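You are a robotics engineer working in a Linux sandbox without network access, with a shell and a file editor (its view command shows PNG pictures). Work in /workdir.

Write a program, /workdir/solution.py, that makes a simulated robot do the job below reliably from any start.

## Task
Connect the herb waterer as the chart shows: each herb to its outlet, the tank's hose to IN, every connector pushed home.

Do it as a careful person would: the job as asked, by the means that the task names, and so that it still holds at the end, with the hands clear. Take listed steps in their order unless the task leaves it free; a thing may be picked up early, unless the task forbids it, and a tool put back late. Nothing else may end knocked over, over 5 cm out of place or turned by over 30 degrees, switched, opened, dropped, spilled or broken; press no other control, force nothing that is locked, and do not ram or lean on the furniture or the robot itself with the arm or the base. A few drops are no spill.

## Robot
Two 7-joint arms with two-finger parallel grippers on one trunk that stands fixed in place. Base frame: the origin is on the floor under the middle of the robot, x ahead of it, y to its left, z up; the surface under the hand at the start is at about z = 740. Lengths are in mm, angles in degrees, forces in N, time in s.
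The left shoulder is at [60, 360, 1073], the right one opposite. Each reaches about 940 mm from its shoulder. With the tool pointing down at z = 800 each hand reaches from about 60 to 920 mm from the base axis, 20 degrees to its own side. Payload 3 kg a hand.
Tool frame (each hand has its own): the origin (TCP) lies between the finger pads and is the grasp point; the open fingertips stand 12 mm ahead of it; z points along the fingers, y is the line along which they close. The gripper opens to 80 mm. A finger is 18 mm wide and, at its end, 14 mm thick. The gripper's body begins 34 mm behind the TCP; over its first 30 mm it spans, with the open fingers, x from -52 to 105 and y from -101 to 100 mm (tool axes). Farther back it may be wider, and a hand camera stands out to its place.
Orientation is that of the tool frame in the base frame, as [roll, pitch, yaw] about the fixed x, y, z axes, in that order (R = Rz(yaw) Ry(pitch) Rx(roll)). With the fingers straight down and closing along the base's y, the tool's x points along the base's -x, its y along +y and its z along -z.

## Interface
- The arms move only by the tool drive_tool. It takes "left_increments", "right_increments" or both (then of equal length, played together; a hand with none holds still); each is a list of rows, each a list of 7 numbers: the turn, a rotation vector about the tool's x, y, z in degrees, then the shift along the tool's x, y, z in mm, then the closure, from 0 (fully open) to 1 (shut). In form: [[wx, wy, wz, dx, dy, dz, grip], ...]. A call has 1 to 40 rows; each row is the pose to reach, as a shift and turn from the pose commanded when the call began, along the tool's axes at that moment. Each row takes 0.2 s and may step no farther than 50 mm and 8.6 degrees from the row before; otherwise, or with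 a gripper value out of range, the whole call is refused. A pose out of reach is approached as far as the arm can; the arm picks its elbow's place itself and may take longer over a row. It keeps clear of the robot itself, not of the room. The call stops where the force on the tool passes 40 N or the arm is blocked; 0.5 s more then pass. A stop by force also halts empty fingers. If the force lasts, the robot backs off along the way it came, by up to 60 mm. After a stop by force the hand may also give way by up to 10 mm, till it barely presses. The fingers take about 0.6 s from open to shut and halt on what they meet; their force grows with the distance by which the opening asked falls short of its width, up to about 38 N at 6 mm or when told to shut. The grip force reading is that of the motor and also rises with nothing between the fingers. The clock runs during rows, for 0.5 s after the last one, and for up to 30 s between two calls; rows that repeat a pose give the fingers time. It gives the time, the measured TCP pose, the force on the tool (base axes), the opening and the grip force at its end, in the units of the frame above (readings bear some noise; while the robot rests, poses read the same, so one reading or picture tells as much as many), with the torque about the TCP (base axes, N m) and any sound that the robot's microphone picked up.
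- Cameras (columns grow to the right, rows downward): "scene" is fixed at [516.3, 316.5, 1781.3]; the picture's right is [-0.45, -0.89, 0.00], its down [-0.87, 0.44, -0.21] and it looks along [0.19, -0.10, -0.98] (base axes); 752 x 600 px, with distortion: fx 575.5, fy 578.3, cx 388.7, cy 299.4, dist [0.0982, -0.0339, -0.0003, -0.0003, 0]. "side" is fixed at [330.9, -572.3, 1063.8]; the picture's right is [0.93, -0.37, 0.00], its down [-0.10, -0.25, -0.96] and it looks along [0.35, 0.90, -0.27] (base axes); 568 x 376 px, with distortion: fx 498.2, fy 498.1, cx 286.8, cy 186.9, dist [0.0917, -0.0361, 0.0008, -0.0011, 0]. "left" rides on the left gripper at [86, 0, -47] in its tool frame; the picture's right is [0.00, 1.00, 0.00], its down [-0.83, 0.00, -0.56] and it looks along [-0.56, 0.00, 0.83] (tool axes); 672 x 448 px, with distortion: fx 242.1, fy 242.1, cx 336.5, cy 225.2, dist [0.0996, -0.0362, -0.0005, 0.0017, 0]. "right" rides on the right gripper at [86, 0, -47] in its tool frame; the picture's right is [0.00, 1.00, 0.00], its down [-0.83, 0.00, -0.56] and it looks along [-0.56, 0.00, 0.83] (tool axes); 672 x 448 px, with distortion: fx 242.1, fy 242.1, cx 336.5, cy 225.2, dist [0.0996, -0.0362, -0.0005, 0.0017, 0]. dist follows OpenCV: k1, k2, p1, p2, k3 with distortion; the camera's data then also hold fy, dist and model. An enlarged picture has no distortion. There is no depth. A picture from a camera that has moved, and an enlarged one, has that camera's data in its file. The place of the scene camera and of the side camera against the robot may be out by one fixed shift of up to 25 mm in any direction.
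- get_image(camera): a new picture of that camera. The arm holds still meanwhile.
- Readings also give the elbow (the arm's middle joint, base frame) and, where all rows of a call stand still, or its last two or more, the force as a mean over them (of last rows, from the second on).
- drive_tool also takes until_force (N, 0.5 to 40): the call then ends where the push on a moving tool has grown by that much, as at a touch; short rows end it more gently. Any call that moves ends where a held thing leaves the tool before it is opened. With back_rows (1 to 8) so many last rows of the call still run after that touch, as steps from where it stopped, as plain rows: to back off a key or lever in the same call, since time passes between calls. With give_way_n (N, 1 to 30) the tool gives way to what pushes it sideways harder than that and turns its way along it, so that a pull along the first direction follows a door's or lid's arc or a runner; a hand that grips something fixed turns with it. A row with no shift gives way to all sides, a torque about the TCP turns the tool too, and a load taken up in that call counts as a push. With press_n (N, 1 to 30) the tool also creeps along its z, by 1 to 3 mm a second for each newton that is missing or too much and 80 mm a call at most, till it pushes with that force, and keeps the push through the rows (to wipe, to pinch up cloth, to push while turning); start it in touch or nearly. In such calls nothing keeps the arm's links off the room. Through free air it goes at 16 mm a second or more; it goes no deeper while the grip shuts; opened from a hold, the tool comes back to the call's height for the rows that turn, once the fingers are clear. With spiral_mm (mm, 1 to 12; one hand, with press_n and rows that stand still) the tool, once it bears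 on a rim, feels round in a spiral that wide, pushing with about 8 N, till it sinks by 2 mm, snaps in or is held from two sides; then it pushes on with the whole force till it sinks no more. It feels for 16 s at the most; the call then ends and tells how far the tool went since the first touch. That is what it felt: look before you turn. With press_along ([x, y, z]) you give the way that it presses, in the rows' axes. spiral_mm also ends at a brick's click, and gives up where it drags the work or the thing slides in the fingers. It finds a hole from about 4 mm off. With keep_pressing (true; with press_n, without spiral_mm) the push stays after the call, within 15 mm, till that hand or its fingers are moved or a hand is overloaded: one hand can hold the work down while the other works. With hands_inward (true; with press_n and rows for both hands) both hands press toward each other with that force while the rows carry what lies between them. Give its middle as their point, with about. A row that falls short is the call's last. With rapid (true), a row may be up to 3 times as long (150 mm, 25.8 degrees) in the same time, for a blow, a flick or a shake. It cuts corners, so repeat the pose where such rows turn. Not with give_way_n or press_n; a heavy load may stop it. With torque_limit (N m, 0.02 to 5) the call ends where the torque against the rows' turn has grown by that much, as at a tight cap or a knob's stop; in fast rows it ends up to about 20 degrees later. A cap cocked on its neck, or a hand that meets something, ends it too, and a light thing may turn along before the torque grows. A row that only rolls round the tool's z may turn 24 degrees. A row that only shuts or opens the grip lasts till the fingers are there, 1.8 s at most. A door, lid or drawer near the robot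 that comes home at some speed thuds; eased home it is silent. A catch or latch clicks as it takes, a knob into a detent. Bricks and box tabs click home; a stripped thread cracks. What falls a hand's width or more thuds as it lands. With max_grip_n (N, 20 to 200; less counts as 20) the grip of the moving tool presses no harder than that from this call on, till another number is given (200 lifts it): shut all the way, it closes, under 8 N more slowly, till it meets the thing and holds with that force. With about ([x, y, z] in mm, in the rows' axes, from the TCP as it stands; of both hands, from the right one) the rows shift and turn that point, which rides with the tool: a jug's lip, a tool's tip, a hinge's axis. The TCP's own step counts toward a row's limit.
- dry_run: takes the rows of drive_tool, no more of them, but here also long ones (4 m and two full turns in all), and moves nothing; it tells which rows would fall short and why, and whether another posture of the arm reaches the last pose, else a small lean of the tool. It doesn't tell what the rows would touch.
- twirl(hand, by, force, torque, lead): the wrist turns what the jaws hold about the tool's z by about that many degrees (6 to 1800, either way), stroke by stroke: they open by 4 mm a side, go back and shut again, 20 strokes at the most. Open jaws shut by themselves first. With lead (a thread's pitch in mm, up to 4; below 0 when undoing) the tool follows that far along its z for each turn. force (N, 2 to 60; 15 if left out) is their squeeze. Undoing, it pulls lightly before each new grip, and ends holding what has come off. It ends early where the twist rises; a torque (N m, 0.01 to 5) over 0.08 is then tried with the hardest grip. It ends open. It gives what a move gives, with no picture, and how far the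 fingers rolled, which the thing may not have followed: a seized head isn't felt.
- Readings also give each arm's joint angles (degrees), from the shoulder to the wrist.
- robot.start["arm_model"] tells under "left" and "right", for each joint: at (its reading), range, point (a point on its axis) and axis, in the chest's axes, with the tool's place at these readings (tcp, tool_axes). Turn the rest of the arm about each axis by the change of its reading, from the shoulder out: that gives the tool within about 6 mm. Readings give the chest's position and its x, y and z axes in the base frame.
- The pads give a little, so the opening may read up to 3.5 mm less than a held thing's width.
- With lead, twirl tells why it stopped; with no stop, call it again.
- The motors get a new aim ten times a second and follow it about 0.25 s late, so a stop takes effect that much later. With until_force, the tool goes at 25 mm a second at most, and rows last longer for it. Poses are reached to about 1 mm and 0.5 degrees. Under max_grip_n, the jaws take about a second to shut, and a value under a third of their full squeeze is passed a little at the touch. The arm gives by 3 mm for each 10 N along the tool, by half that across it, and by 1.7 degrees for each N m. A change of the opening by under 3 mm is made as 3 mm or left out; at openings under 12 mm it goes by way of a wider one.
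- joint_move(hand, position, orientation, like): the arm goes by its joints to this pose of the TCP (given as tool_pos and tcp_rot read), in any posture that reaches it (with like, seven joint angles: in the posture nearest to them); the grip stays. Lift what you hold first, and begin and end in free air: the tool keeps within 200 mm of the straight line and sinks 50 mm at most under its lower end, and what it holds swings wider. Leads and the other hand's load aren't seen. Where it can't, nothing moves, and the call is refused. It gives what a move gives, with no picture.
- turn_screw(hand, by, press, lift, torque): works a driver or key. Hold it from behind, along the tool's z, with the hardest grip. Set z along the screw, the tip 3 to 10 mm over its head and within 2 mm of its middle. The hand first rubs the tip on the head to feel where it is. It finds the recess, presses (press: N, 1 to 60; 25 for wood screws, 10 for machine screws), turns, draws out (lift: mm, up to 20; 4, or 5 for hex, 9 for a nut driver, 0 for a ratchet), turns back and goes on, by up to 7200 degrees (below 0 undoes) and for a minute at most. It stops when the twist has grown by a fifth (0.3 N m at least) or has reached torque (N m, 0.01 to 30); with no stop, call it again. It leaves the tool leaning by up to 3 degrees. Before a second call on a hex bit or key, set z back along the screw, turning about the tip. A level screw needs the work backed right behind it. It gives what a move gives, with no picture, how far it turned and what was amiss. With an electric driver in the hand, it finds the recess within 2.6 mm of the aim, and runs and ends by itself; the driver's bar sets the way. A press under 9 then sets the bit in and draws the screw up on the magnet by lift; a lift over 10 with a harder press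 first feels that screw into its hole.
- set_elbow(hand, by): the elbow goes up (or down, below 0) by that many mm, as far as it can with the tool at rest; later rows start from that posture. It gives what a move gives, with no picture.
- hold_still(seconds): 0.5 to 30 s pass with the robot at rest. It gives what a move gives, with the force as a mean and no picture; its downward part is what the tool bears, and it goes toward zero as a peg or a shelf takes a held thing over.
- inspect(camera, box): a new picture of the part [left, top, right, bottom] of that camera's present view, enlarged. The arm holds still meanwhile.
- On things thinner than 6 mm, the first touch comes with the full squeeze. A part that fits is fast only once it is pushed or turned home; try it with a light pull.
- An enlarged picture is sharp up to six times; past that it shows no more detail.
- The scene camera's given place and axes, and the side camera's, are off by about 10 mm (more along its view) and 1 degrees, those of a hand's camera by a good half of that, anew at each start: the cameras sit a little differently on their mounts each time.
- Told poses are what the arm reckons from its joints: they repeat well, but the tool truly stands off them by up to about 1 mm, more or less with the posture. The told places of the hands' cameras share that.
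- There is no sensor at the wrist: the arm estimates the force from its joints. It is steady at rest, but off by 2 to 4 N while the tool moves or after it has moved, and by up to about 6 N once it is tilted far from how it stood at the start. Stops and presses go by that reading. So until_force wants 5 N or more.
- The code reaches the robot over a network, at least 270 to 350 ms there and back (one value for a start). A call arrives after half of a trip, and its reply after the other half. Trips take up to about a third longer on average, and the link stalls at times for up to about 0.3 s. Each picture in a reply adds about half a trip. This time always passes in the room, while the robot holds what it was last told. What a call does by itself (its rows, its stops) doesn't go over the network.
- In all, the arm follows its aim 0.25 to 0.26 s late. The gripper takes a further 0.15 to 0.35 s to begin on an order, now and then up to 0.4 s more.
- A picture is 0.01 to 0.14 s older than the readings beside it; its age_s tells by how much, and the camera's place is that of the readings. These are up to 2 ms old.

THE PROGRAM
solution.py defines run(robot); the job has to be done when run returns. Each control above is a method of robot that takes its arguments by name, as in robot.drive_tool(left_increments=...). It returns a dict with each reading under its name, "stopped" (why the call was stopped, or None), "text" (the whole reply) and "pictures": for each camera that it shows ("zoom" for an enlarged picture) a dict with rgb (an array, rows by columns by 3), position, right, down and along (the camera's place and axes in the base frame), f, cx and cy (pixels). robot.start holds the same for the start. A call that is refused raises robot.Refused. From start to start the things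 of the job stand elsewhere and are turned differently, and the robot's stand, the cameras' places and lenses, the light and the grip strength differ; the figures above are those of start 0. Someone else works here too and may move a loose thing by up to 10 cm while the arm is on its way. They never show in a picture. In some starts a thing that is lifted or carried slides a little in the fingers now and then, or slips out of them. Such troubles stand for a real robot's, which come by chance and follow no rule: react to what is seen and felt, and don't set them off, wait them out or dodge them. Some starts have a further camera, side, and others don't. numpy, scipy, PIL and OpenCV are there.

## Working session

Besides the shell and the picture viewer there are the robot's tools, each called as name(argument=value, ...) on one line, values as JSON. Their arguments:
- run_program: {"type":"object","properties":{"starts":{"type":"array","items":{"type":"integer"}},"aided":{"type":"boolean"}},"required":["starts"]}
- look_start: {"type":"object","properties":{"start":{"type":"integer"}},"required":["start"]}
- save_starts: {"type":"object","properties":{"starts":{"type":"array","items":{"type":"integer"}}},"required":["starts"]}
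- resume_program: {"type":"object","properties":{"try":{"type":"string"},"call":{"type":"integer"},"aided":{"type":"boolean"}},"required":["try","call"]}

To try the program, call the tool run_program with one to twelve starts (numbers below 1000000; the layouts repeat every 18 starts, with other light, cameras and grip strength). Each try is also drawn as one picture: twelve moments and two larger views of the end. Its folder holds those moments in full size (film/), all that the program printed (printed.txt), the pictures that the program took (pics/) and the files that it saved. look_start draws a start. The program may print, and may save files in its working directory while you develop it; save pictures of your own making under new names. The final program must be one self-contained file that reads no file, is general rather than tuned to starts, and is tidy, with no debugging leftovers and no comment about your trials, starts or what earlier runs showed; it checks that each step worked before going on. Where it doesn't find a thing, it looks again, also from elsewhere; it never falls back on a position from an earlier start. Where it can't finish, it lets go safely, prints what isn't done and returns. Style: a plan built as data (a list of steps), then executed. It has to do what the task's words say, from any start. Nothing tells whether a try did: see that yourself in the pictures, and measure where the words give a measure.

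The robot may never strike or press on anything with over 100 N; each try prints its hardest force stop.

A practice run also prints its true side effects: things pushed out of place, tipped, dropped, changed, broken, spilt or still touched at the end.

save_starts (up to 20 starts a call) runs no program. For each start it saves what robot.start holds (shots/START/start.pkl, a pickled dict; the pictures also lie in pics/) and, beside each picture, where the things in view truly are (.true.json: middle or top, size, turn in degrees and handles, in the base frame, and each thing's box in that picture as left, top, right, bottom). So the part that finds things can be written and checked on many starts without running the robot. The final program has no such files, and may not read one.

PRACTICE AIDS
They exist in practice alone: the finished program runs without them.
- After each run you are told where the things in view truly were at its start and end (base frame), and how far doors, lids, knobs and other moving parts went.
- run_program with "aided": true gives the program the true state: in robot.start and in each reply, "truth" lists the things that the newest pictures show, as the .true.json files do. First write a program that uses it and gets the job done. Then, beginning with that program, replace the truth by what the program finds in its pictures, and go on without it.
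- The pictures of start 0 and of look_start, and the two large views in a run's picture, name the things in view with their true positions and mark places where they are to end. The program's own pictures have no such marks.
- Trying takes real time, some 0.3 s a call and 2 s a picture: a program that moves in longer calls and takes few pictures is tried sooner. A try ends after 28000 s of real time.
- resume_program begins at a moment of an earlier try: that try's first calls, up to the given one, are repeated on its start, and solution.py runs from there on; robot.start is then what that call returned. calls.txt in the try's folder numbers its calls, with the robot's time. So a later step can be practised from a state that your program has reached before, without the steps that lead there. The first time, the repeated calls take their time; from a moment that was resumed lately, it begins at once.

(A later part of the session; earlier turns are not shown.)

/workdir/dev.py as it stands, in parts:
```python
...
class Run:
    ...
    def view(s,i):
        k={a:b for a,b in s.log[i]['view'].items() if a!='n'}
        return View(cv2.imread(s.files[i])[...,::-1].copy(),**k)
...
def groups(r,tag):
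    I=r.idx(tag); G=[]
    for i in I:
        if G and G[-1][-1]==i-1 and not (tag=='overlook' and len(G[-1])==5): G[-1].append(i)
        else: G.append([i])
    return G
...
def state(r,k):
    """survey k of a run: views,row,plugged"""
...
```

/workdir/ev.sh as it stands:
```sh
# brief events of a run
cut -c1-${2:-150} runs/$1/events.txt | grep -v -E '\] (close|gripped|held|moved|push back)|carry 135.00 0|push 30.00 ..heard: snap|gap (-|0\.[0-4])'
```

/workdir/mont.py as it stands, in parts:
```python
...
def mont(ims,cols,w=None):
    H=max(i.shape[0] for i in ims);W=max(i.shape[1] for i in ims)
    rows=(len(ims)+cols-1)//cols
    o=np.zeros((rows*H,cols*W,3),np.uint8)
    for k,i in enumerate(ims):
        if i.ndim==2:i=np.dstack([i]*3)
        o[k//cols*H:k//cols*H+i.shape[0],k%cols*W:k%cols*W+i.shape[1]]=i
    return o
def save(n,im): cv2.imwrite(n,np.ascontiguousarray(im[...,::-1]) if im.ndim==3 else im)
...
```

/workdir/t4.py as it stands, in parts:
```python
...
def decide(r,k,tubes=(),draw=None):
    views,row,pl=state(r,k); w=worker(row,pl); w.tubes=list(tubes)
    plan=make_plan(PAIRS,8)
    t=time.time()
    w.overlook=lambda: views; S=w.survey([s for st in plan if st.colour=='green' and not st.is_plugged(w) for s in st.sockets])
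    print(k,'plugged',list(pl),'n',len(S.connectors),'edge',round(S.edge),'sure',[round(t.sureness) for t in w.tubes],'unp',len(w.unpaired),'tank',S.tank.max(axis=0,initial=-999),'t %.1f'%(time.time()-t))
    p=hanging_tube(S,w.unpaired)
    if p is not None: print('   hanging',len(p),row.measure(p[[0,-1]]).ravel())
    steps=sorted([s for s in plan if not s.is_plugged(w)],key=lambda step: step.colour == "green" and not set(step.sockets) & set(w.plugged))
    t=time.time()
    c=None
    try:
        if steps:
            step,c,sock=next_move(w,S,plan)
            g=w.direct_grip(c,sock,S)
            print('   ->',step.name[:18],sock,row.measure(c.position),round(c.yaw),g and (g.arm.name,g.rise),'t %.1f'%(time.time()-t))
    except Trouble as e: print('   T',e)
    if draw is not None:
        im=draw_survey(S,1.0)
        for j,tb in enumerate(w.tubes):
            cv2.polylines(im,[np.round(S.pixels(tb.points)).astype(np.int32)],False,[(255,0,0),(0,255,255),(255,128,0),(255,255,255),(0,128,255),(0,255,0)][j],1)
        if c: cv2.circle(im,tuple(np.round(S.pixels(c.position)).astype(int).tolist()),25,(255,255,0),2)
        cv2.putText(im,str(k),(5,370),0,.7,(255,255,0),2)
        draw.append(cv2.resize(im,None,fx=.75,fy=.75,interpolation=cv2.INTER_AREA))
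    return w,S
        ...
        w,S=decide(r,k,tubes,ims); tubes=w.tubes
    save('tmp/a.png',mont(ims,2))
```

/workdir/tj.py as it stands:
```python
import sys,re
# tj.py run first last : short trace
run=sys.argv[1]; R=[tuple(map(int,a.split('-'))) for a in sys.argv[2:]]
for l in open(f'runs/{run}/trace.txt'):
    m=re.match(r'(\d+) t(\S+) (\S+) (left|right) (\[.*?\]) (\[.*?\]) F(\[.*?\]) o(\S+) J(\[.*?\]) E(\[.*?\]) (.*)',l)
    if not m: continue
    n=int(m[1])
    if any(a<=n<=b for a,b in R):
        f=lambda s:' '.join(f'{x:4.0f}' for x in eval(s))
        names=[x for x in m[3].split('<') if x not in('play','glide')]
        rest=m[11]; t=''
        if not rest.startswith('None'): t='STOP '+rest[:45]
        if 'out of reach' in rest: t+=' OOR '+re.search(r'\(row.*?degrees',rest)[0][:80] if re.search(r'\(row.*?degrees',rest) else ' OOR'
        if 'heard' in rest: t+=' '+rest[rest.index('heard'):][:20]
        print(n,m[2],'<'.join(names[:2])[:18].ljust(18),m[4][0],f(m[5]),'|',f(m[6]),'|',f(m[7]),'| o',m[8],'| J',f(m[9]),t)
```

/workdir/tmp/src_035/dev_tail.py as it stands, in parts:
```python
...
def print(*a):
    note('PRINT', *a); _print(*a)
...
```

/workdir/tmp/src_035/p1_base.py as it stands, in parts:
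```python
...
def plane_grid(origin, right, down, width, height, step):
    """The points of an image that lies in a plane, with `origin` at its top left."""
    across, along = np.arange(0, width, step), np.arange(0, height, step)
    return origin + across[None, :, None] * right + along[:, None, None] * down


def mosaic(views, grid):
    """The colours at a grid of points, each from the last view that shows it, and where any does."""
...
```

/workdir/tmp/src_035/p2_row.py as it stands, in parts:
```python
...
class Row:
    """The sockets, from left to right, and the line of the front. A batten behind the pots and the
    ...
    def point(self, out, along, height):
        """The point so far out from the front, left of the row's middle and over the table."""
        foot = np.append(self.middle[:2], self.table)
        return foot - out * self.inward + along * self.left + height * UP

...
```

```bash
cd /workdir && sh ev.sh 035_start111 170 | sed -n 1,70p
```

```text
[60 p31 t103] tank 5.00 right [  33.4 -447.3   44.5] [-0.  39.   0.1] F[-8.1  1.1  2.9] o0.0
[68 p36 t111] ORDER 222 [((0, 5), 66), ((4, 10), 155), ((8,), 77), ((1, 7), 147), ((2, 3), 244), ((6, 9), 214)]
[68 p36 t111] MOVE pot 1 to outlet 3 0 [ 52.6 344.2   7.5] 88 73 [76, 80, 84, 73, 73] 11 280.00
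[68 p36 t111] rake [ 37.2 340.2  19.5] left
[81 p41 t142] ORDER 214 [((0, 5), 78), ((4, 10), 155), ((8,), 77), ((1, 7), 147), ((2, 3), 244), ((6, 9), 214)]
[81 p41 t142] MOVE pot 1 to outlet 3 0 [137.9 328.3   7.6] 118 77 [90, 77, 90, 90, 77] 11 280.00
[95 p45 t174] box [0.1 0.  0.2] 0.09
[100 p46 t187] miss True [ 1.   0.7 -1.5]
[110 p52 t196] MOVE pot 1 to outlet 3 5 [  92.6 -152.9    7.6] 274 76 [76, 90, 85, 90, 76] 10 281.00
[110 p52 t196] rake [  77.4 -149.    19.5] right
[123 p57 t225] MOVE pot 1 to outlet 3 5 [ 136.8 -151.8    7.6] 261 85 [85, 90, 90, 90, 85] 10 280.00
[138 p61 t260] box [ 0.1 -0.3  0.6] 0.12
[142 p62 t272] miss True [ 2.9 -0.8 -1. ]
[152 p68 t281] ORDER 214 [((4, 10), 163), ((8,), 89), ((1, 7), 170), ((2, 3), 244), ((6, 9), 214)]
[152 p68 t281] MOVE pot 5 to outlet 2 10 [ 126.6 -401.2    7.5] 273 90 [90, 83, 90, 83] 9 281.00
[166 p72 t315] box [ 0.7 -0.   0.3] 0.37
[170 p73 t326] miss True [-0.2 -0.1 -2.1]
[180 p79 t335] MOVE pot 5 to outlet 2 4 [206.4 168.2   7.6] 102 90 [90, 86, 86, 90] 8 280.00
[194 p83 t367] box [ 1.8 -1.3 -0.5] 0.05
[199 p84 t379] miss True [-1.6 -0.6 -0.7]
[209 p90 t388] ORDER 188 [((8,), 89), ((1, 7), 170), ((2, 3), 243), ((6, 9), 224)]
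[209 p90 t388] MOVE the tank's hose t 8 [ 96.7 -46.7   7.5] 88 None [90, 90, 90] 7 279.00
[209 p90 t388] rake [ 81.3 -50.7  19.5] right
[213 p90 t406] rake stopped right [122.2 -50.5  20.6] [ 0.1 21.9 -0.1] F[-0.6  0.8  2.5] o0.0
[222 p95 t414] ORDER 159 [((8,), 102), ((1, 7), 169), ((2, 3), 243), ((6, 9), 224)]
[222 p95 t414] MOVE the tank's hose t 8 [139.7 -55.1   7.5] 104 None [90, 90, 90] 7 280.00
[236 p99 t446] box [ 0.2 -0.1  0. ] 0.61
[241 p100 t458] miss True [-3.   0.1 -0.7]
[245 p101 t464] gap 0.92 [-1.3 -0.   0. ]
[248 p101 t471] regrip right [  20.6 -139.    45.5] [ 0.8 31.9  0.2] F[0.8 2.1 3.4] o14.2
[250 p101 t478] push 33.00 [] [ 1.  -0.   0.6] -0.30 [-5.4  1.6  4.8] [-0.3  0.2 -0.4]
[260 p107 t487] ORDER 146 [((1, 7), 169), ((2, 3), 243), ((6, 9), 223)]
[260 p107 t487] MOVE pot 2 to outlet 5 1 [177.8 348.6   7.5] 78 90 [90, 90, 90] 6 280.00
[274 p111 t520] box [ 0.6 -0.1 -0. ] -0.30
[279 p112 t532] miss True [ 1.8 -0.2 -1.2]
[289 p118 t542] MOVE pot 2 to outlet 5 7 [ 127.5 -232.     7.5] 280 90 [90, 90, 90] 5 280.00
[305 p122 t576] box [37.4 18.3 -9.5] 0.75
[308 p123 t582] PRINT pot 2 to outlet 5 (from the left): the right hand was stopped: stopped in row 5 (right hand): the force on the tool passed its limit at 40 N (the re
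[324 p128 t616] push 33.00 [] [-32.2   0.    0.7] 0.40 [1.8 0.7 1.3] [0.  0.4 0. ]
[336 p133 t639] push 33.00 [] [-32.6  -1.6  -0.4] 0.20 [-0.9  1.5  0.6] [-0.1  0.3 -0.2]
[347 p138 t662] PRINT pot 2 to outlet 5 (from the left): the right hand was stopped: stopped in row 4 (right hand): the force on the tool passed its limit at 40 N (the re
[356 p143 t670] MOVE pot 2 to outlet 5 7 [ 155.7 -172.6    7.6] 304 39 [39, 8, 1, 1] 7 313.00
[356 p143 t670] relay None right 15.70 3.00 0.00 False [ 291.  -322.3   15.6] [ 215.  -330.     7.5] 296.14
[376 p150 t707] MOVE pot 2 to outlet 5 7 [ 155.9 -171.5    7.5] 300 32 [32, 6, 11, 6] 7 317.00
[376 p150 t707] relay None right 20.50 3.00 0.00 False [ 243.3 -238.5   20.2] [195.  -60.    7.5] 291.26
[398 p157 t747] MOVE pot 2 to outlet 5 7 [ 156.2 -172.8    7.6] 304 24 [24, 2, 2] 5 318.00
[398 p157 t747] relay 7 right 20.50 3.00 0.00 False [ 157.8 -170.2   20.2] [ 145.  -190.     7.5] 303.77
[402 p158 t760] PRINT pot 2 to outlet 5 (from the left): the right hand was stopped: stopped in row 4 (right hand): the force on the tool passed its limit at 40 N (the re
[411 p163 t769] MOVE pot 2 to outlet 5 7 [ 156.2 -172.6    7.7] 304 16 [16, 1, 1] 5 318.00
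[411 p163 t769] relay 7 right 20.50 -4.00 0.00 False [ 154.1 -175.9   21.1] [ 155.  -200.     7.5] 303.59
[415 p164 t782] PRINT pot 2 to outlet 5 (from the left): the right hand was stopped: stopped in row 4 (right hand): the force on the tool passed its limit at 40 N (the re
[424 p169 t790] ORDER 310 [((6, 9), 64), ((2, 3), 262)]
[424 p169 t790] MOVE pot 4 to outlet 4 9 [67.9  4.9  7.5] 334 2 [13, 2, 2] 5 318.00
[424 p169 t790] relay 9 left 15.70 9.00 0.00 True [113.1  18.9  14.4] [115.   -0.    7.5] 334.21
[430 p169 t811] PRINT pot 4 to outlet 4 (from the left): the fingers came down on something
[439 p174 t821] ORDER 305 [((2, 3), 262), ((6, 9), 62)]
[439 p174 t821] MOVE pot 3 to outlet 1 3 [191.1 -63.9   7.5] 298 6 [14, 6, 6] 5 318.00
[450 p176 t847] PRINT pot 3 to outlet 1 (from the left): the left hand was stopped: stopped in row 13 (left hand): the force on the tool passed its limit at 49 N (the rea
[467 p181 t880] push 33.00 [] [-33.6  -3.4  34.6] -6.62 [-0.2  0.6  0.3] [ 0.1  0.7 -0. ]
[475 p186 t886] ORDER 481 [((6, 9), 125), ((2, 3), 64)]
[475 p186 t886] MOVE pot 4 to outlet 4 9 [  69.6 -317.1    7.5] 292 0 [3, 0, 0] 6 317.00
[475 p186 t886] PRINT pot 4 to outlet 4 (from the left): there is no room to take the connector
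[483 p191 t898] ORDER 592 [((2, 3), 45), ((6, 9), 133)]
[483 p191 t898] MOVE pot 3 to outlet 1 2 [  54.8 -308.2    7.5] 100 2 [5, 2, 0] 6 317.00
[483 p191 t898] relay None right 15.70 9.00 0.00 True [ 107.8 -268.9   14.4] [125.  -90.    7.5] 110
[486 p191 t912] PRINT pot 3 to outlet 1 (from the left): the right hand was stopped: stopped in row 3 (right hand): the force on the tool passed its limit at 41 N (the re
[494 p196 t918] ORDER 593 [((2, 3), 70), ((6, 9), 132)]
[494 p196 t918] MOVE pot 3 to outlet 1 2 [  76.6 -310.2    7.5] 230 1 [1, 1, 0] 6 316.00
[494 p196 t918] relay None right 15.70 9.00 0.00 True [ 105.4 -267.3   14.4] [155.  -90.    7.5] 190
[496 p196 t930] PRINT pot 3 to outlet 1 (from the left): the right hand was stopped: stopped in row 3 (right hand): the force on the tool passed its limit at 56 N (the re
```

```bash
cd /workdir && cat > /tmp/v1.py <<'E'
from t4 import *
r=Run('035_start111'); G=groups(r,'overlook'); print([ (k,g[0]) for k,g in enumerate(G)][:16])
ims=[]
for k in (6,7,8,9):
    views,row,pl=state(r,k)
    im=mosaic(views,plane_grid(row.point(-30,60,3),-row.left,-row.inward,600,330,.8))[0]
    cv2.putText(im,str(k),(3,im.shape[0]-6),0,.7,(255,255,0),2); ims.append(im)
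save('tmp/a.png',mont(ims,2))
E
cp /tmp/v1.py v1.py; python v1.py; python tj.py 035_start111 289-310
```

```text
[(0, 26), (1, 31), (2, 36), (3, 47), (4, 52), (5, 63), (6, 74), (7, 85), (8, 90), (9, 102), (10, 113), (11, 123), (12, 128), (13, 133), (14, 138), (15, 145)]
290 550.2 swing<park         l  350  430 1080 | -180   -0  180 |    3   -3   -2 | o 22.0 | J  -14  -48    1  158    1   69  -14 
291 554.4 swing<fly          r  551 -187  910 | -180   28  101 |   -0   -0    1 | o 22.0 | J   72   19  -46  127  -17   48  118 
292 556.1 move<fly           r  552 -188  850 |  180   28  100 |   -2    2    2 | o 22.0 | J   77   32  -50  128   -4   40  112 
294 558.4 move<take          r  551 -187  795 |  180   28  100 |   -2    2   -0 | o 22.0 | J   78   44  -50  127   11   35  104 
296 560.8 move<settle        r  553 -188  773 | -180   28  101 |   -0    0    0 | o 22.0 | J   76   46  -47  126   12   32  103 
297 562.3 settle<take        r  552 -188  773 | -180   28  101 |   -0    0    0 | o 22.0 | J   76   46  -47  126   12   32  103 
298 564.2 take<plug          r  552 -188  756 | -180   28  102 |    0    1    1 | o 22.0 | J   75   48  -45  125   13   31  103 
299 566.1 set_opening<take   r  552 -188  756 | -180   28  102 |    0    1    1 | o 14.2 | J   75   48  -45  125   13   31  103 
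300 568.2 move<carry         r  552 -188  819 | -180   28  102 |   -1    2   -1 | o 14.2 | J   81   41  -53  128    9   36  103 
301 572.3 move<carry         r  618  -88  819 |  180   29 -179 |   -2   -0    2 | o 14.2 | J   54   36  -29  126  -17   -4   50 
303 574.9 move<sight         r  620  -28  815 | -180   29 -179 |   -1  -11    1 | o 14.2 | J   59   40  -29  119  -14    1   53 
304 576.5 move<sight         r  618  -23  818 | -180   29 -179 |   -1  -11   -0 | o 14.2 | J   59   39  -29  119  -14    2   53 
307 579.8 plug<advance       r  653  -29  808 | -180   30 -178 |   -2   -4    2 | o 14.2 | J   52   43  -24  113  -14    2   49 STOP stopped in row 7 (right hand): the force on t
308 581.9 move<settle        r  661  -28  793 | -180   31 -177 |   -8   -2    6 | o 14.2 | J   52   46  -24  111  -14   -0   49 STOP stopped in row 5 (right hand): the force on t
309 584.3 let_go<recover     r  567  -30  793 |  180   31 -178 |   -0    0    4 | o 14.2 | J   69   41  -35  128  -11   -8   55 
310 586.6 let_go<recover     r  571  -31  775 |  180   31 -178 |    2   -2    8 | o 14.2 | J   68   45  -34  127  -10  -10   55 STOP stopped in row 4 (right hand): the force on t
```

View /workdir/tmp/a.png

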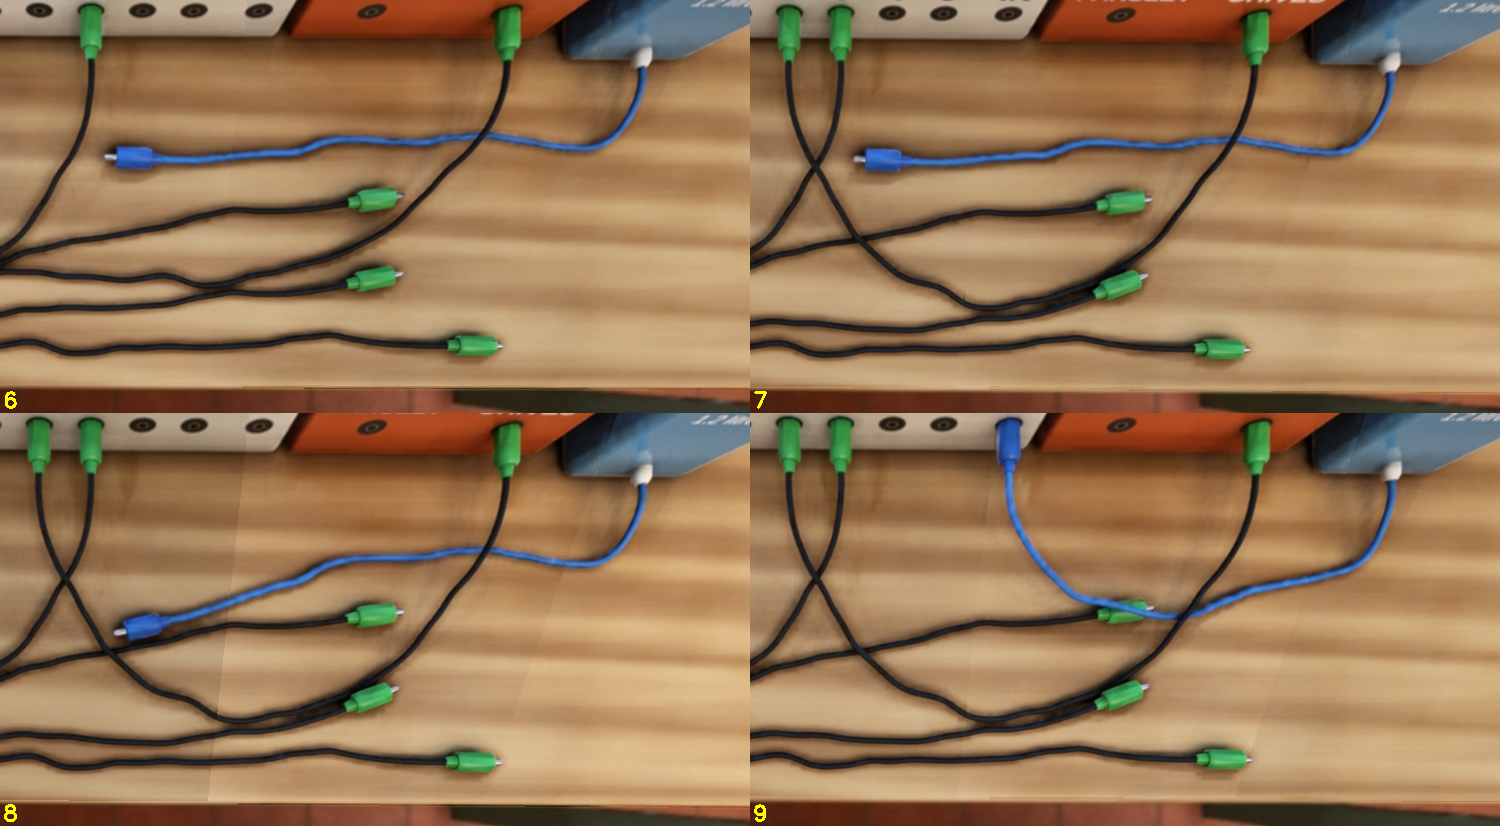

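```bash
cd /workdir && cat > fs.py <<'E'
import re,glob,numpy as np,collections,sys
S=collections.defaultdict(list)
for f in sorted(glob.glob('runs/0[2-9]*/trace.txt')):
    if f[5:8]<sys.argv[1]: continue
    for l in open(f):
        m=re.match(r'(\d+) t(\S+) (\S+) (left|right) (\[.*?\]) (\[.*?\]) F(\[.*?\]) o(\S+) J(\[.*?\]) E(\[.*?\]) (.*)',l)
        if not m: continue
        names=[x for x in m[3].split('<') if x not in('play','glide','move','settle')]
        F=np.array(eval(m[7]))
        S['<'.join(names[:1])].append((np.linalg.norm(F),f[5:-10],int(m[1]),F,not m[11].startswith('None')))
np.set_printoptions(precision=0,suppress=True)
for k,v in S.items():
    a=np.array([x[0] for x in v if not x[4]])
    if len(a)<10: continue
    print(k,len(a),np.percentile(a,[50,90,99,99.7]).round(1))
    if k in('carry','sight','rise','relay','let_go','release','gap_at','rake'):
        print('    ',[(x[1][:3]+x[1][9:],x[2],*map(int,x[3].round())) for x in sorted(v,key=lambda x:-x[0]) if not x[4]][:9])
E
python fs.py 024
```

```text
swing 3094 [2. 3. 5. 6.]
rise 386 [ 2.  4.  6. 12.]
     [('035111', 455, 1, -16, -21), ('035111', 313, 1, -7, -11), ('035124', 62, -6, 0, 1), ('026111', 400, 5, -1, -1), ('027111', 406, 4, 0, -4), ('027111', 455, 3, 0, -4), ('035111', 326, 5, 1, 1), ('026124', 360, -4, 3, 0), ('035111', 62, -2, 2, 4)]
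fly 995 [ 2.  4.  6. 16.]
push_box_back 107 [2. 4. 6. 6.]
shift 10 [13. 24. 24. 24.]
rake 337 [ 2.  5. 10. 12.]
     [('031109', 633, 12, -1, 4), ('026124', 492, 10, -2, 7), ('026124', 479, 8, -1, 8), ('031109', 634, 9, -2, -2), ('026124', 650, -4, 3, 8), ('031109', 635, 8, -3, -3), ('026124', 651, 3, 2, 8), ('024119', 600, 1, 0, 8), ('026111', 488, 7, 2, 4)]
take 1674 [ 2.  4.  6. 11.]
set_opening 1244 [ 2.  4.  7. 13.]
carry 680 [2. 4. 6. 8.]
     [('035120', 102, 3, 0, -9), ('035120', 103, -8, -1, 3), ('026111', 559, 4, 0, -7), ('035111', 270, 5, -1, -5), ('027111', 422, 6, -1, -4), ('026111', 323, 5, 1, -3), ('026111', 296, 4, 1, -4), ('027111', 273, 5, 1, -2), ('035111', 91, 4, 1, -4)]
sight 339 [ 2.  4.  5. 11.]
     [('035111', 303, -1, -11, 1), ('035111', 304, -1, -11, 0), ('027111', 425, 6, -1, 0), ('026124', 835, -5, 1, -2), ('026111', 326, 5, 1, 0), ('026111', 228, 5, 0, 0), ('027111', 474, 5, 0, 1), ('026111', 605, 5, 0, 1), ('035111', 273, 5, 1, 0)]
plug 902 [2. 3. 5. 6.]
release 421 [2. 3. 5. 5.]
     [('026111', 624, 5, 0, -1), ('026111', 236, 5, 0, 1), ('026111', 570, 5, 0, 0), ('026111', 278, -2, 2, 4), ('035111', 172, -2, 1, 4), ('027111', 481, 4, -1, -1), ('026111', 194, -2, 3, 3), ('026111', 613, 4, 1, -2), ('035111', 281, 4, -1, -1)]
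gap_at 547 [2. 3. 5. 5.]
     [('027111', 434, 5, 1, -2), ('026111', 625, 5, 0, -1), ('026111', 344, 5, 2, -1), ('026111', 195, -2, 4, 2), ('035111', 145, 5, 0, -1), ('026111', 614, 5, 0, -1), ('027111', 145, 3, 3, -1), ('026111', 137, 4, 1, -1), ('026111', 237, 4, 2, -2)]
relay 188 [ 2.  4. 12. 14.]
     [('029122', 427, 13, 5, 4), ('029122', 426, 14, 4, 0), ('029122', 425, 12, 3, 0), ('026111', 384, 9, 4, 3), ('026111', 383, 8, 2, 2), ('026124', 564, 7, -2, 3), ('026111', 364, 1, 3, 7), ('027111', 403, 4, 2, 6), ('029115', 304, 3, -3, 6)]
let_go 320 [ 2.  4. 10. 12.]
     [('035111', 576, 1, 1, 17), ('026111', 386, 7, 7, -7), ('024119', 470, -1, 1, 11), ('026124', 799, -2, 2, 10), ('024119', 533, 0, 1, 10), ('035111', 454, 6, -5, -3), ('035120', 822, 0, 2, 8), ('035111', 488, -2, 0, 6), ('035111', 388, -4, 1, 3)]
seat 302 [2. 5. 6. 8.]
push_tank_back 24 [ 3.  9. 12. 13.]
jm 13 [2. 2. 3. 3.]
```

```bash
cd /workdir && cut -c1-200 runs/035_start120/events.txt | grep -v -E '\] (close|gripped)|carry 135.00 0' | sed -n '1,40p'; echo ...; cut -c1-190 runs/035_start120/events.txt | grep -v -E '\] (close|gripped)|carry 135.00 0' | awk -F'[][ ]' '$2>440' | head -90
```

```text
[56 p31 t80] ORDER 278 [((4, 10), 67), ((8,), 37), ((0, 5), 110), ((1, 7), 117), ((2, 3), 241), ((6, 9), 201)]
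[56 p31 t80] MOVE pot 5 to outlet 2 10 [ 101.9 -388.8    7.5] 263 54 [51, 50, 53, 54, 50] 11 278.00
[56 p31 t80] rake [  85.9 -384.8   19.5] right
[69 p36 t110] ORDER 275 [((4, 10), 73), ((8,), 39), ((0, 5), 112), ((1, 7), 119), ((2, 3), 242), ((6, 9), 203)]
[69 p36 t110] MOVE pot 5 to outlet 2 10 [ 142.3 -380.4    7.5] 249 90 [90, 90, 90, 90, 90] 11 280.00
[83 p40 t143] box [-0.7  0.6  0.6] -0.61
[84 p41 t143] held [ 0.  -0.1 -2.6] -0.22 -8.46 0.17 0.58
[87 p41 t153] push 30.00 [] [-6.4  0.6 -3.2] -0.90 [-2.2  0.7 -0.5] [-0.1 -0.1 -0. ]
[88 p42 t153] held [0.  0.2 3.4] 0.20 12.34 -3.16 0.84
[88 p42 t153] miss False [-7.   0.8  5.6]
[94 p44 t163] box [ 1.6 -0.1 -0.2] 0.62
[95 p45 t163] held [ 0.  -0.  -0.2] 0.13 4.45 2.14 0.71
[99 p45 t175] push 30.00 [] [-2.6  0.1  0.5] -0.80 [-3.9  0.   2.2] [ 0.1 -0.1  0.1]
[100 p46 t175] held [-0.   0.   2.7] 0.37 12.47 3.75 0.56
[100 p46 t175] miss False [-3.2  0.1  6.1]
[106 p48 t185] PRINT pot 5 to outlet 2 (from the left): the socket is not in sight
[117 p53 t200] moved [9, 10] [-22.6 -32.2  -4.2  -3.8]
[120 p53 t214] push back [9, 10] 9 [22.4 32.2] right [  46.3 -226.6   44.8] [ 0.3 33.3  0. ] F[ 0.  -0.2 -0.2] o0.0
[121 p53 t217] push 33.00 [] [-21.1   2.2   1.3] 0.30 [-0.5  1.2 -1.6] [-0.2 -0.3 -0. ]
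[132 p58 t238] push back [9, 10] 10 [22.4 32.2] right [  56.  -325.8   44.3] [ 0.4 33.1  0.1] F[ 0.1 -0.5 -1.1] o0.0
[133 p58 t240] push 33.00 [] [-32.   -0.1   0.7] 0.10 [ 0.3  0.6 -1.2] [-0.1 -0.2 -0.2]
[141 p63 t247] ORDER 244 [((4, 10), 115), ((8,), 39), ((1, 7), 162), ((2, 3), 242), ((6, 9), 203), ((0, 5), 119)]
[141 p63 t247] MOVE pot 5 to outlet 2 10 [ 142.9 -330.7    7.5] 263 41 [90, 90, 74, 41, 41] 11 281.00
[151 p65 t272] carry 150.00 0
[155 p67 t279] box [ 2.5 -0.8 -0.6] -0.35
[156 p68 t279] held [ 0.1  0.1 -0.6] -0.22 -0.26 -0.01 0.69
[159 p68 t293] push 30.00 [] [21.6 -4.3 -1.1] -0.56 [-7.6 -2.2 -1.4] [-0.1  0.1  0. ]
[160 p69 t293] held [ 0.  -0.1  0.4] -0.03 -1.29 -0.56 0.86
[160 p69 t293] miss False [21.5 -4.6 -1.3]
[164 p70 t300] gap 5.99 [27.3 -5.3  0. ]
[170 p75 t303] moved [9, 10] [10.3 -1.  -4.3 -2.5]
[173 p75 t313] push back [9, 10] 9 [ 9.1 30.8] right [  32.7 -230.3   44.8] [ 0.2 33.2  0. ] F[-0.8  0.5 -1. ] o0.0
[174 p75 t320] push 33.00 [] [-0.3  0.8  1.2] -0.50 [-5.   0.3  2.8] [-0.  -0.2 -0.2]
[182 p80 t326] moved [9, 10] [8.5 1.7 3.  4.7]
[185 p80 t336] push back [9, 10] 9 [ 0.4 28.8] right [  24.1 -228.8   43.4] [ 0.3 33.2  0.3] F[ 0.7  0.6 -2. ] o0.0
[186 p80 t342] push 33.00 [] [ 0.1 -0.6  0.4] -0.50 [-6.6 -1.7  2.7] [-0.  -0.1  0.1]
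[198 p86 t360] gap 6.09 [28.7 -6.1  0. ]
[208 p92 t374] gap 6.41 [-0.4 -0.1  0. ]
[211 p92 t381] regrip right [  29.2 -321.9   47.2] [-15.9  29.2   0.1] F[-0.5  2.4  1.1] o14.4
[213 p92 t389] push 38.00 [] [-0.2  0.8 -3.3] -0.80 [-3.9  1.7  2.5] [ 0.  -0.2  0. ]
...
[444 p171 t854] push 30.00 ['heard: snap'] [ 4.9  0.7 -1.4] -0.74 [-3.9  3.   0.4] [-0.3  0.1 -0.2]
[444 p171 t854] miss True [ 4.8  0.5 -1.8]
[448 p172 t860] gap -0.20 [2.1 0.2 0. ]
[454 p177 t863] MOVE pot 1 to outlet 3 5 [ 229.8 -118.8    7.6] 266 86 [86, 90, 86] 5 278.00
[468 p181 t894] box [1.  0.4 0.4] -0.51
[469 p182 t894] held [-0.   1.6 -1.3] 2.12 -2.65 -0.27 0.75
[473 p182 t908] push 30.00 ['heard: snap'] [ 7.3  0.2 -0.7] -0.85 [-2.2  2.5 -1.2] [-0.2  0.  -0.3]
[473 p182 t908] miss True [ 7.1 -0.  -1.2]
[477 p183 t914] gap -0.27 [-0.7 -0.5  0. ]
[483 p188 t917] ORDER 190 [((2, 3), 242), ((6, 9), 134)]
[483 p188 t917] MOVE pot 3 to outlet 1 2 [243.9 232.    7.6] 94 90 [90, 90] 4 278.00
[497 p192 t946] box [-0.3  1.7 -0.6] -0.08
[498 p193 t946] held [ 0.   2.  -0.1] 0.86 -2.51 -0.14 0.69
[502 p193 t961] push 30.00 ['heard: snap'] [ 8.3  0.1 -0.8] -0.41 [-3.4  2.4  1.3] [-0.2  0.1 -0.3]
[502 p193 t961] miss True [ 8.2 -0.  -1. ]
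[506 p194 t967] gap 0.03 [ 1.3 -1.6  0. ]
[512 p199 t970] MOVE pot 3 to outlet 1 3 [ 246.1 -315.4    7.5] 273 90 [90, 90] 3 279.00
[527 p203 t1004] box [-1.9 -0.3 -0.9] 0.29
[528 p204 t1004] held [ 0.  -0.3 -1. ] 0.37 -0.43 -0.14 0.62
[532 p204 t1017] push 30.00 ['heard: snap'] [ 1.4 -0.2 -0.7] -0.53 [-4.5 -3.  -0.7] [ 0.  -0.1  0. ]
[532 p204 t1017] miss True [ 1.3 -0.3 -1. ]
[536 p205 t1023] gap 0.03 [ 1.3 -0.5  0. ]
[542 p210 t1026] ORDER 179 [((6, 9), 136)]
[542 p210 t1026] MOVE pot 4 to outlet 4 9 [ 130.8 -215.4    7.5] 277 90 [90] 2 281.00
[556 p214 t1053] box [ 0.4 -1.2 -0.4] -0.09
[557 p215 t1053] held [ 0.  -0.1 -0.9] -0.19 0.97 -0.11 0.63
[561 p215 t1066] push 30.00 [] [ 0.7 -0.8 -2.1] -0.73 [-1.   1.3 -2.1] [ 0. -0.  0.]
[562 p216 t1066] held [-0.1 -0.4 -0.3] -0.48 4.53 -0.73 0.66
[562 p216 t1066] miss False [ 0.4 -0.8 -0.8]
[566 p217 t1072] gap 10.10 [0.5 0.4 0. ]
[569 p217 t1079] regrip right [  31.7 -219.7   45.8] [-16.1  31.2  -0.1] F[-2.2  1.5 -0.8] o14.2
[569 p217 t1079] PRINT pot 4 to outlet 4 (from the left): the connector has not stayed in its socket
[580 p222 t1093] ORDER 245 [((6, 9), 145)]
[580 p222 t1093] MOVE pot 4 to outlet 4 9 [ 100.3 -268.9    7.5] 302 90 [90] 2 280.00
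[594 p226 t1119] box [ 1.2 -0.4 -0.3] -0.22
[595 p227 t1119] held [ 0.1  0.1 -0.8] -0.03 0.07 0.13 0.51
[599 p227 t1131] push 30.00 [] [-6.1  2.1 -1.8] -1.03 [-2.5 -0.6 -0.1] [0.1 0.  0.1]
[600 p228 t1131] held [ 0.  -0.   0.9] 0.03 0.86 -1.03 0.87
[600 p228 t1131] miss False [-6.3  2.2 -0.7]
[604 p229 t1137] gap 9.52 [-0.4  0.4  0. ]
[607 p229 t1144] regrip right [  29.8 -220.5   45.1] [-16.4  30.8   0.1] F[0.9 0.7 0.2] o14.2
[607 p229 t1144] PRINT pot 4 to outlet 4 (from the left): the connector has not stayed in its socket
[618 p234 t1158] ORDER 245 [((6, 9), 151)]
[618 p234 t1158] MOVE pot 4 to outlet 4 9 [ 106.  -273.     7.5] 298 90 [90] 2 280.00
[632 p238 t1184] box [ 0.5 -0.4 -0.3] -0.09
[633 p239 t1184] held [ 0.  -0.2 -0.4] -0.58 1.34 0.07 0.58
[637 p239 t1195] push 30.00 [] [-6.2  1.9 -2.1] -0.76 [-0.8  0.1 -2.3] [0.1 0.2 0. ]
[638 p240 t1195] held [-0.1 -0.3  0.2] -1.75 2.32 -0.76 0.82
[638 p240 t1195] miss False [-6.4  1.8 -1.1]
[642 p241 t1203] gap 9.96 [-0.4  0.1  0. ]
[645 p241 t1210] regrip right [  29.  -220.8   45.2] [-16.6  31.   -0.2] F[-1.2 -0.7 -0.3] o14.2
[645 p241 t1210] PRINT pot 4 to outlet 4 (from the left): the connector has not stayed in its socket
[656 p246 t1224] ORDER 228 [((6, 9), 152)]
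[656 p246 t1224] MOVE pot 4 to outlet 4 9 [ 101.7 -265.     7.6] 309 90 [90] 2 280.00
[669 p250 t1248] box [-1.2  0.6  0.4] 0.21
[670 p251 t1248] held [ 0.1  0.2 -0.7] 0.52 -2.12 0.04 0.59
[674 p251 t1260] push 30.00 [] [-5.2  1.9 -2.4] -0.32 [-5.2 -1.6 -0.9] [ 0.1 -0.1  0. ]
[675 p252 t1260] held [-0.  -0.1  1.8] 0.04 5.51 -0.32 0.78
[675 p252 t1260] miss False [-5.4  1.9  1.5]
[679 p253 t1266] gap 9.50 [0.6 0.1 0. ]
[682 p253 t1273] regrip right [  29.7 -220.7   45.2] [-16.   31.1   0.3] F[-0.6  0.6  0. ] o14.2
[682 p253 t1273] PRINT pot 4 to outlet 4 (from the left): the connector has not stayed in its socket
[691 p254 t1291] gap -0.04 [ 3.5 -1.4  0. ]
[695 p255 t1300] gap -0.07 [ 2.2 -0.6  0. ]
[699 p256 t1310] gap 0.20 [ 2.5 -1.1  0. ]
[703 p257 t1319] gap 0.17 [ 1.8 -0.6  0. ]
[707 p258 t1328] gap 0.15 [ 1.  -1.3  0. ]
[709 p259 t1331] gap -0.06 [ 2.7 -0.6  0. ]
[711 p260 t1333] gap 0.19 [ 2.5 -0.6  0. ]
[715 p261 t1342] gap 13.59 [28.7 -4.3  0. ]
[718 p261 t1349] regrip right [  34.  -319.7   45.3] [-16.4  30.7   0. ] F[-0.8  0.5  0.8] o13.9
[718 p261 t1349] PRINT pot 5 to outlet 2 (from the left): the connector has not stayed in its socket
[727 p262 t1368] gap 0.40 [ 1.1 -0.   0. ]
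[733 p267 t1371] moved [9, 10] [-0.9 26.7  0.7 -3.3]
[733 p267 t1371] MOVE pot 5 to outlet 2 10 [  99.9 -330.1    7.5] 341 32 [32, 32] 3 280.00
[747 p271 t1397] box [ 1.4 -0.9 -0.1] 0.49
[748 p272 t1397] held [ 0.   0.  -0.1] 0.26 0.06 -0.09 0.79
[752 p272 t1410] push 30.00 ['heard: snap'] [ 1.1  0.2 -1. ] -0.64 [-0.6  0.8 -3.1] [-0.1  0.  -0.1]
[752 p272 t1410] miss True [ 1.   0.2 -1.3]
[756 p273 t1416] gap 0.74 [ 0.4 -0.5  0. ]
[759 p273 t1422] regrip right [  22.5 -330.    46.1] [-0.1 31.1 -0.3] F[-0.6  0.2 -1.1] o14.2
[761 p273 t1429] push 33.00 [] [ 1.3  0.1 -0.4] -0.70 [-4.1  1.2  0.1] [-0.  -0.1  0.1]
[765 p274 t1435] gap 0.13 [ 0.4 -0.5  0. ]
[771 p279 t1439] ORDER 217 [((6, 9), 152)]
[771 p279 t1439] MOVE pot 4 to outlet 4 9 [ 102.7 -269.3    7.5] 304 90 [90] 2 280.00
[785 p283 t1466] box [ 0.4  0.  -0.3] -0.07
[786 p284 t1466] held [ 0.1  0.1 -1. ] -0.06 -1.15 0.19 0.63
[790 p284 t1479] push 30.00 ['heard: snap'] [ 0.4 -0.1 -0.5] -0.65 [-1.5  0.5 -2.9] [-0.  -0.1 -0.1]
[790 p284 t1479] miss True [ 0.2 -0.1 -0.8]
[794 p285 t1485] gap -0.13 [-0.4 -0.7  0. ]
```

```bash
cd /workdir && python tj.py 035_start120 85-135 | cut -c1-175; sed -n '/^121 /p;/^133 /p' runs/035_start120/trace.txt | sed 's/.*E\[/E[/' | cut -c1-600; cat > v1.py <<'E'
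from t4 import *
r=Run('035_start120')
ims=[]
for i in (40,41,44,45,46,47):
    v=r.view(i); im=cv2.resize(cv2.rotate(v.rgb,cv2.ROTATE_180),(504,336),interpolation=cv2.INTER_AREA); cv2.putText(im,f"{i} {r.log[i]['tag']}",(5,20),0,.6,(255,255,0),2); ims.append(im)
G=groups(r,'overlook')
for k in (1,2,3,4,5,6):
    views,row,pl=state(r,k); row=Row(r.notes['sockets'])
    im=mosaic(views,plane_grid(row.point(-90,-70,40),-row.left,-row.inward,420,280,420/504))[0][:336,:504]
    cv2.putText(im,f"{k} p{G[k][0]}",(3,im.shape[0]-6),0,.7,(255,255,0),2); ims.append(im)
save('tmp/a.png',mont(ims,3))
E
python v1.py
```

```text
85 146.8 plug<advance       r  742 -284  789 | -180   35  180 |   -1   -0    0 | o 14.2 | J   16   46  -12  114  -10  -14   22 
86 148.4 move<settle        r  744 -284  789 | -180   35  180 |    0   -1   -0 | o 14.2 | J   16   46  -12  113  -10  -13   22 
87 153.1 shift<push         r  750 -284  786 | -180   34  180 |   -2    1   -0 | o 14.2 | J   15   46  -11  112  -10  -11   21 STOP stopped in row 19 (right hand): the force o
89 155.9 plug<advance       r  730 -284  786 | -180   34  180 |    0    1   -1 | o 14.2 | J   17   45  -12  116  -10  -14   21 
90 157.8 move<carry         r  730 -284  820 | -180   34  180 |   -0   -0   -1 | o 14.2 | J   17   40  -12  118  -10  -11   21 
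91 160.6 move<carry         r  717 -252  817 |  180   24  180 |   -0   -0   -1 | o 14.2 | J   15   37   -6  116   -8    3   19 
93 163.1 move<sight         r  717 -316  816 |  180   24  180 |    1    0   -1 | o 14.2 | J    5   36   -2  118   -8    2   12 
96 166.9 plug<advance       r  744 -284  785 | -180   24 -180 |    1   -0   -0 | o 14.2 | J    9   44   -4  110   -8    3   15 
97 168.4 move<settle        r  747 -284  785 | -180   24 -180 |    0   -0   -1 | o 14.2 | J   10   44   -4  109   -8    4   15 
98 169.9 settle<plug        r  747 -286  785 |  180   24 -180 |    0    0   -0 | o 14.2 | J    8   44   -3  109   -8    3   14 
99 175.1 shift<push         r  756 -285  786 |  180   23 -180 |   -4    0    2 | o 14.2 | J    8   45   -2  106   -8    6   14 STOP stopped in row 21 (right hand): the force o
101 177.9 plug<advance       r  739 -285  786 |  180   24 -180 |    7    2   -2 | o 14.2 | J    8   43   -3  111   -8    2   14 
102 179.7 move<carry         r  736 -285  819 |  180   24 -180 |    3   -0   -9 | o 14.2 | J    8   38   -3  113   -8    6   14 
103 182.6 move<carry         r  719 -317  811 |  180   24 -180 |   -8   -1    3 | o 14.2 | J    4   37   -2  117   -8    1   11 
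105 185.3 move<sight         r  721 -252  808 | -180   24 -180 |   -0    0   -2 | o 14.2 | J   15   39   -7  115   -7    3   18 
107 188.0 let_go<recover     r  666 -253  807 | -180   24 -180 |    0   -1   -0 | o 14.2 | J   20   33  -10  127   -7   -3   20 
108 190.9 let_go<recover     r  666 -253  762 | -180   24 -180 |   -0   -0   -0 | o 14.2 | J   20   40  -10  124   -7   -8   20 
109 192.6 set_opening<let_go r  666 -253  762 | -180   24 -180 |   -0   -0   -0 | o 22.2 | J   20   40  -10  124   -7   -7   20 
110 195.2 let_go<recover     r  666 -252  859 | -180   24 -180 |   -0    0   -2 | o 22.2 | J   20   26  -10  129   -7    2   19 
111 196.9 rise<fly           r  666 -253  911 | -180   24 -180 |    0    1   -3 | o 22.2 | J   20   19  -11  130   -8    8   18 
112 200.0 swing<fly          r  604   28 1170 | -180   -8 -180 |    1    0    0 | o 22.2 | J   33   27    2   65    4   95   34 
118 210.5 swing<fly          r  720 -189  910 |  180   20 -180 |    0    1    0 | o 22.2 | J    7   28    8  112  -21   23   31 
119 212.4 move<fly           r  720 -188  824 |  180   20 -180 |   -0    1   -1 | o 0.0 | J   11   38    3  110  -24   14   35 
120 214.2 push_box_back<look r  735 -189  785 |  180   33 -180 |    0   -0   -0 | o 0.0 | J   29   48  -19  109  -29   -8   49 
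121 217.2 shift<push         r  746 -186  786 |  180   33 -180 |   -0    1   -2 | o 0.0 | J   27   48  -18  106  -29   -6   48 STOP stopped in row 11 (right hand): the force o
122 218.9 push_box_back<look r  726 -188  795 | -180   25 -180 |    1    0   -2 | o 0.0 | J   16   42   -4  109  -29    5   41 
123 220.8 rise<fly           r  726 -188  910 | -180   25 -180 |    0    0   -2 | o 0.0 | J   11   28    2  113  -24   16   34 
124 223.7 swing<fly          r  604   27 1170 | -180   -8 -180 |    1    1    0 | o 0.0 | J   31   27    4   65    3   95   35 
130 234.2 swing<fly          r  710 -289  911 |  180   20 -180 |    0    1   -1 | o 0.0 | J  -12   25   18  118  -25   20   24 
131 236.1 move<fly           r  711 -288  824 | -180   20 -180 |    0    0   -0 | o 0.0 | J   -6   35   10  116  -31   11   30 
132 238.1 push_box_back<look r  726 -288  784 |  180   33 -180 |    0   -0   -1 | o 0.0 | J   17   45  -17  114  -35  -14   44 
133 240.5 shift<push         r  736 -288  785 |  180   33 -180 |    0    1   -1 | o 0.0 | J   15   46  -15  112  -35  -12   44 STOP stopped in row 8 (right hand): the force on
134 242.2 push_box_back<look r  716 -289  794 |  180   25 -180 |    1    1   -1 | o 0.0 | J    2   40    0  114  -37    1   38 
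135 244.1 rise<fly           r  715 -288  910 |  180   25 -180 |    0    1   -2 | o 0.0 | J   -9   25   13  119  -29   13   29 
E[328.1, -250.0, 1223.9] stopped in row 11 (right hand): the force on the tool passed its limit at 40 N (the readings are from after the stop); the commanded pose is now the measured one right joints allow a turn about the tool's z of: [160.0, -290.0] stops so far: 1, the hardest at 40 N stopped in row 11 (right hand): the force on the tool passed its limit at 40 N (the readings are from after the stop); the commanded pose is now the measured one
E[336.9, -308.0, 1236.8] stopped in row 8 (right hand): the force on the tool passed its limit at 40 N (the readings are from after the stop); the commanded pose is now the measured one right joints allow a turn about the tool's z of: [190.0, -300.0] stops so far: 2, the hardest at 40 N stopped in row 8 (right hand): the force on the tool passed its limit at 40 N (the readings are from after the stop); the commanded pose is now the measured one
```

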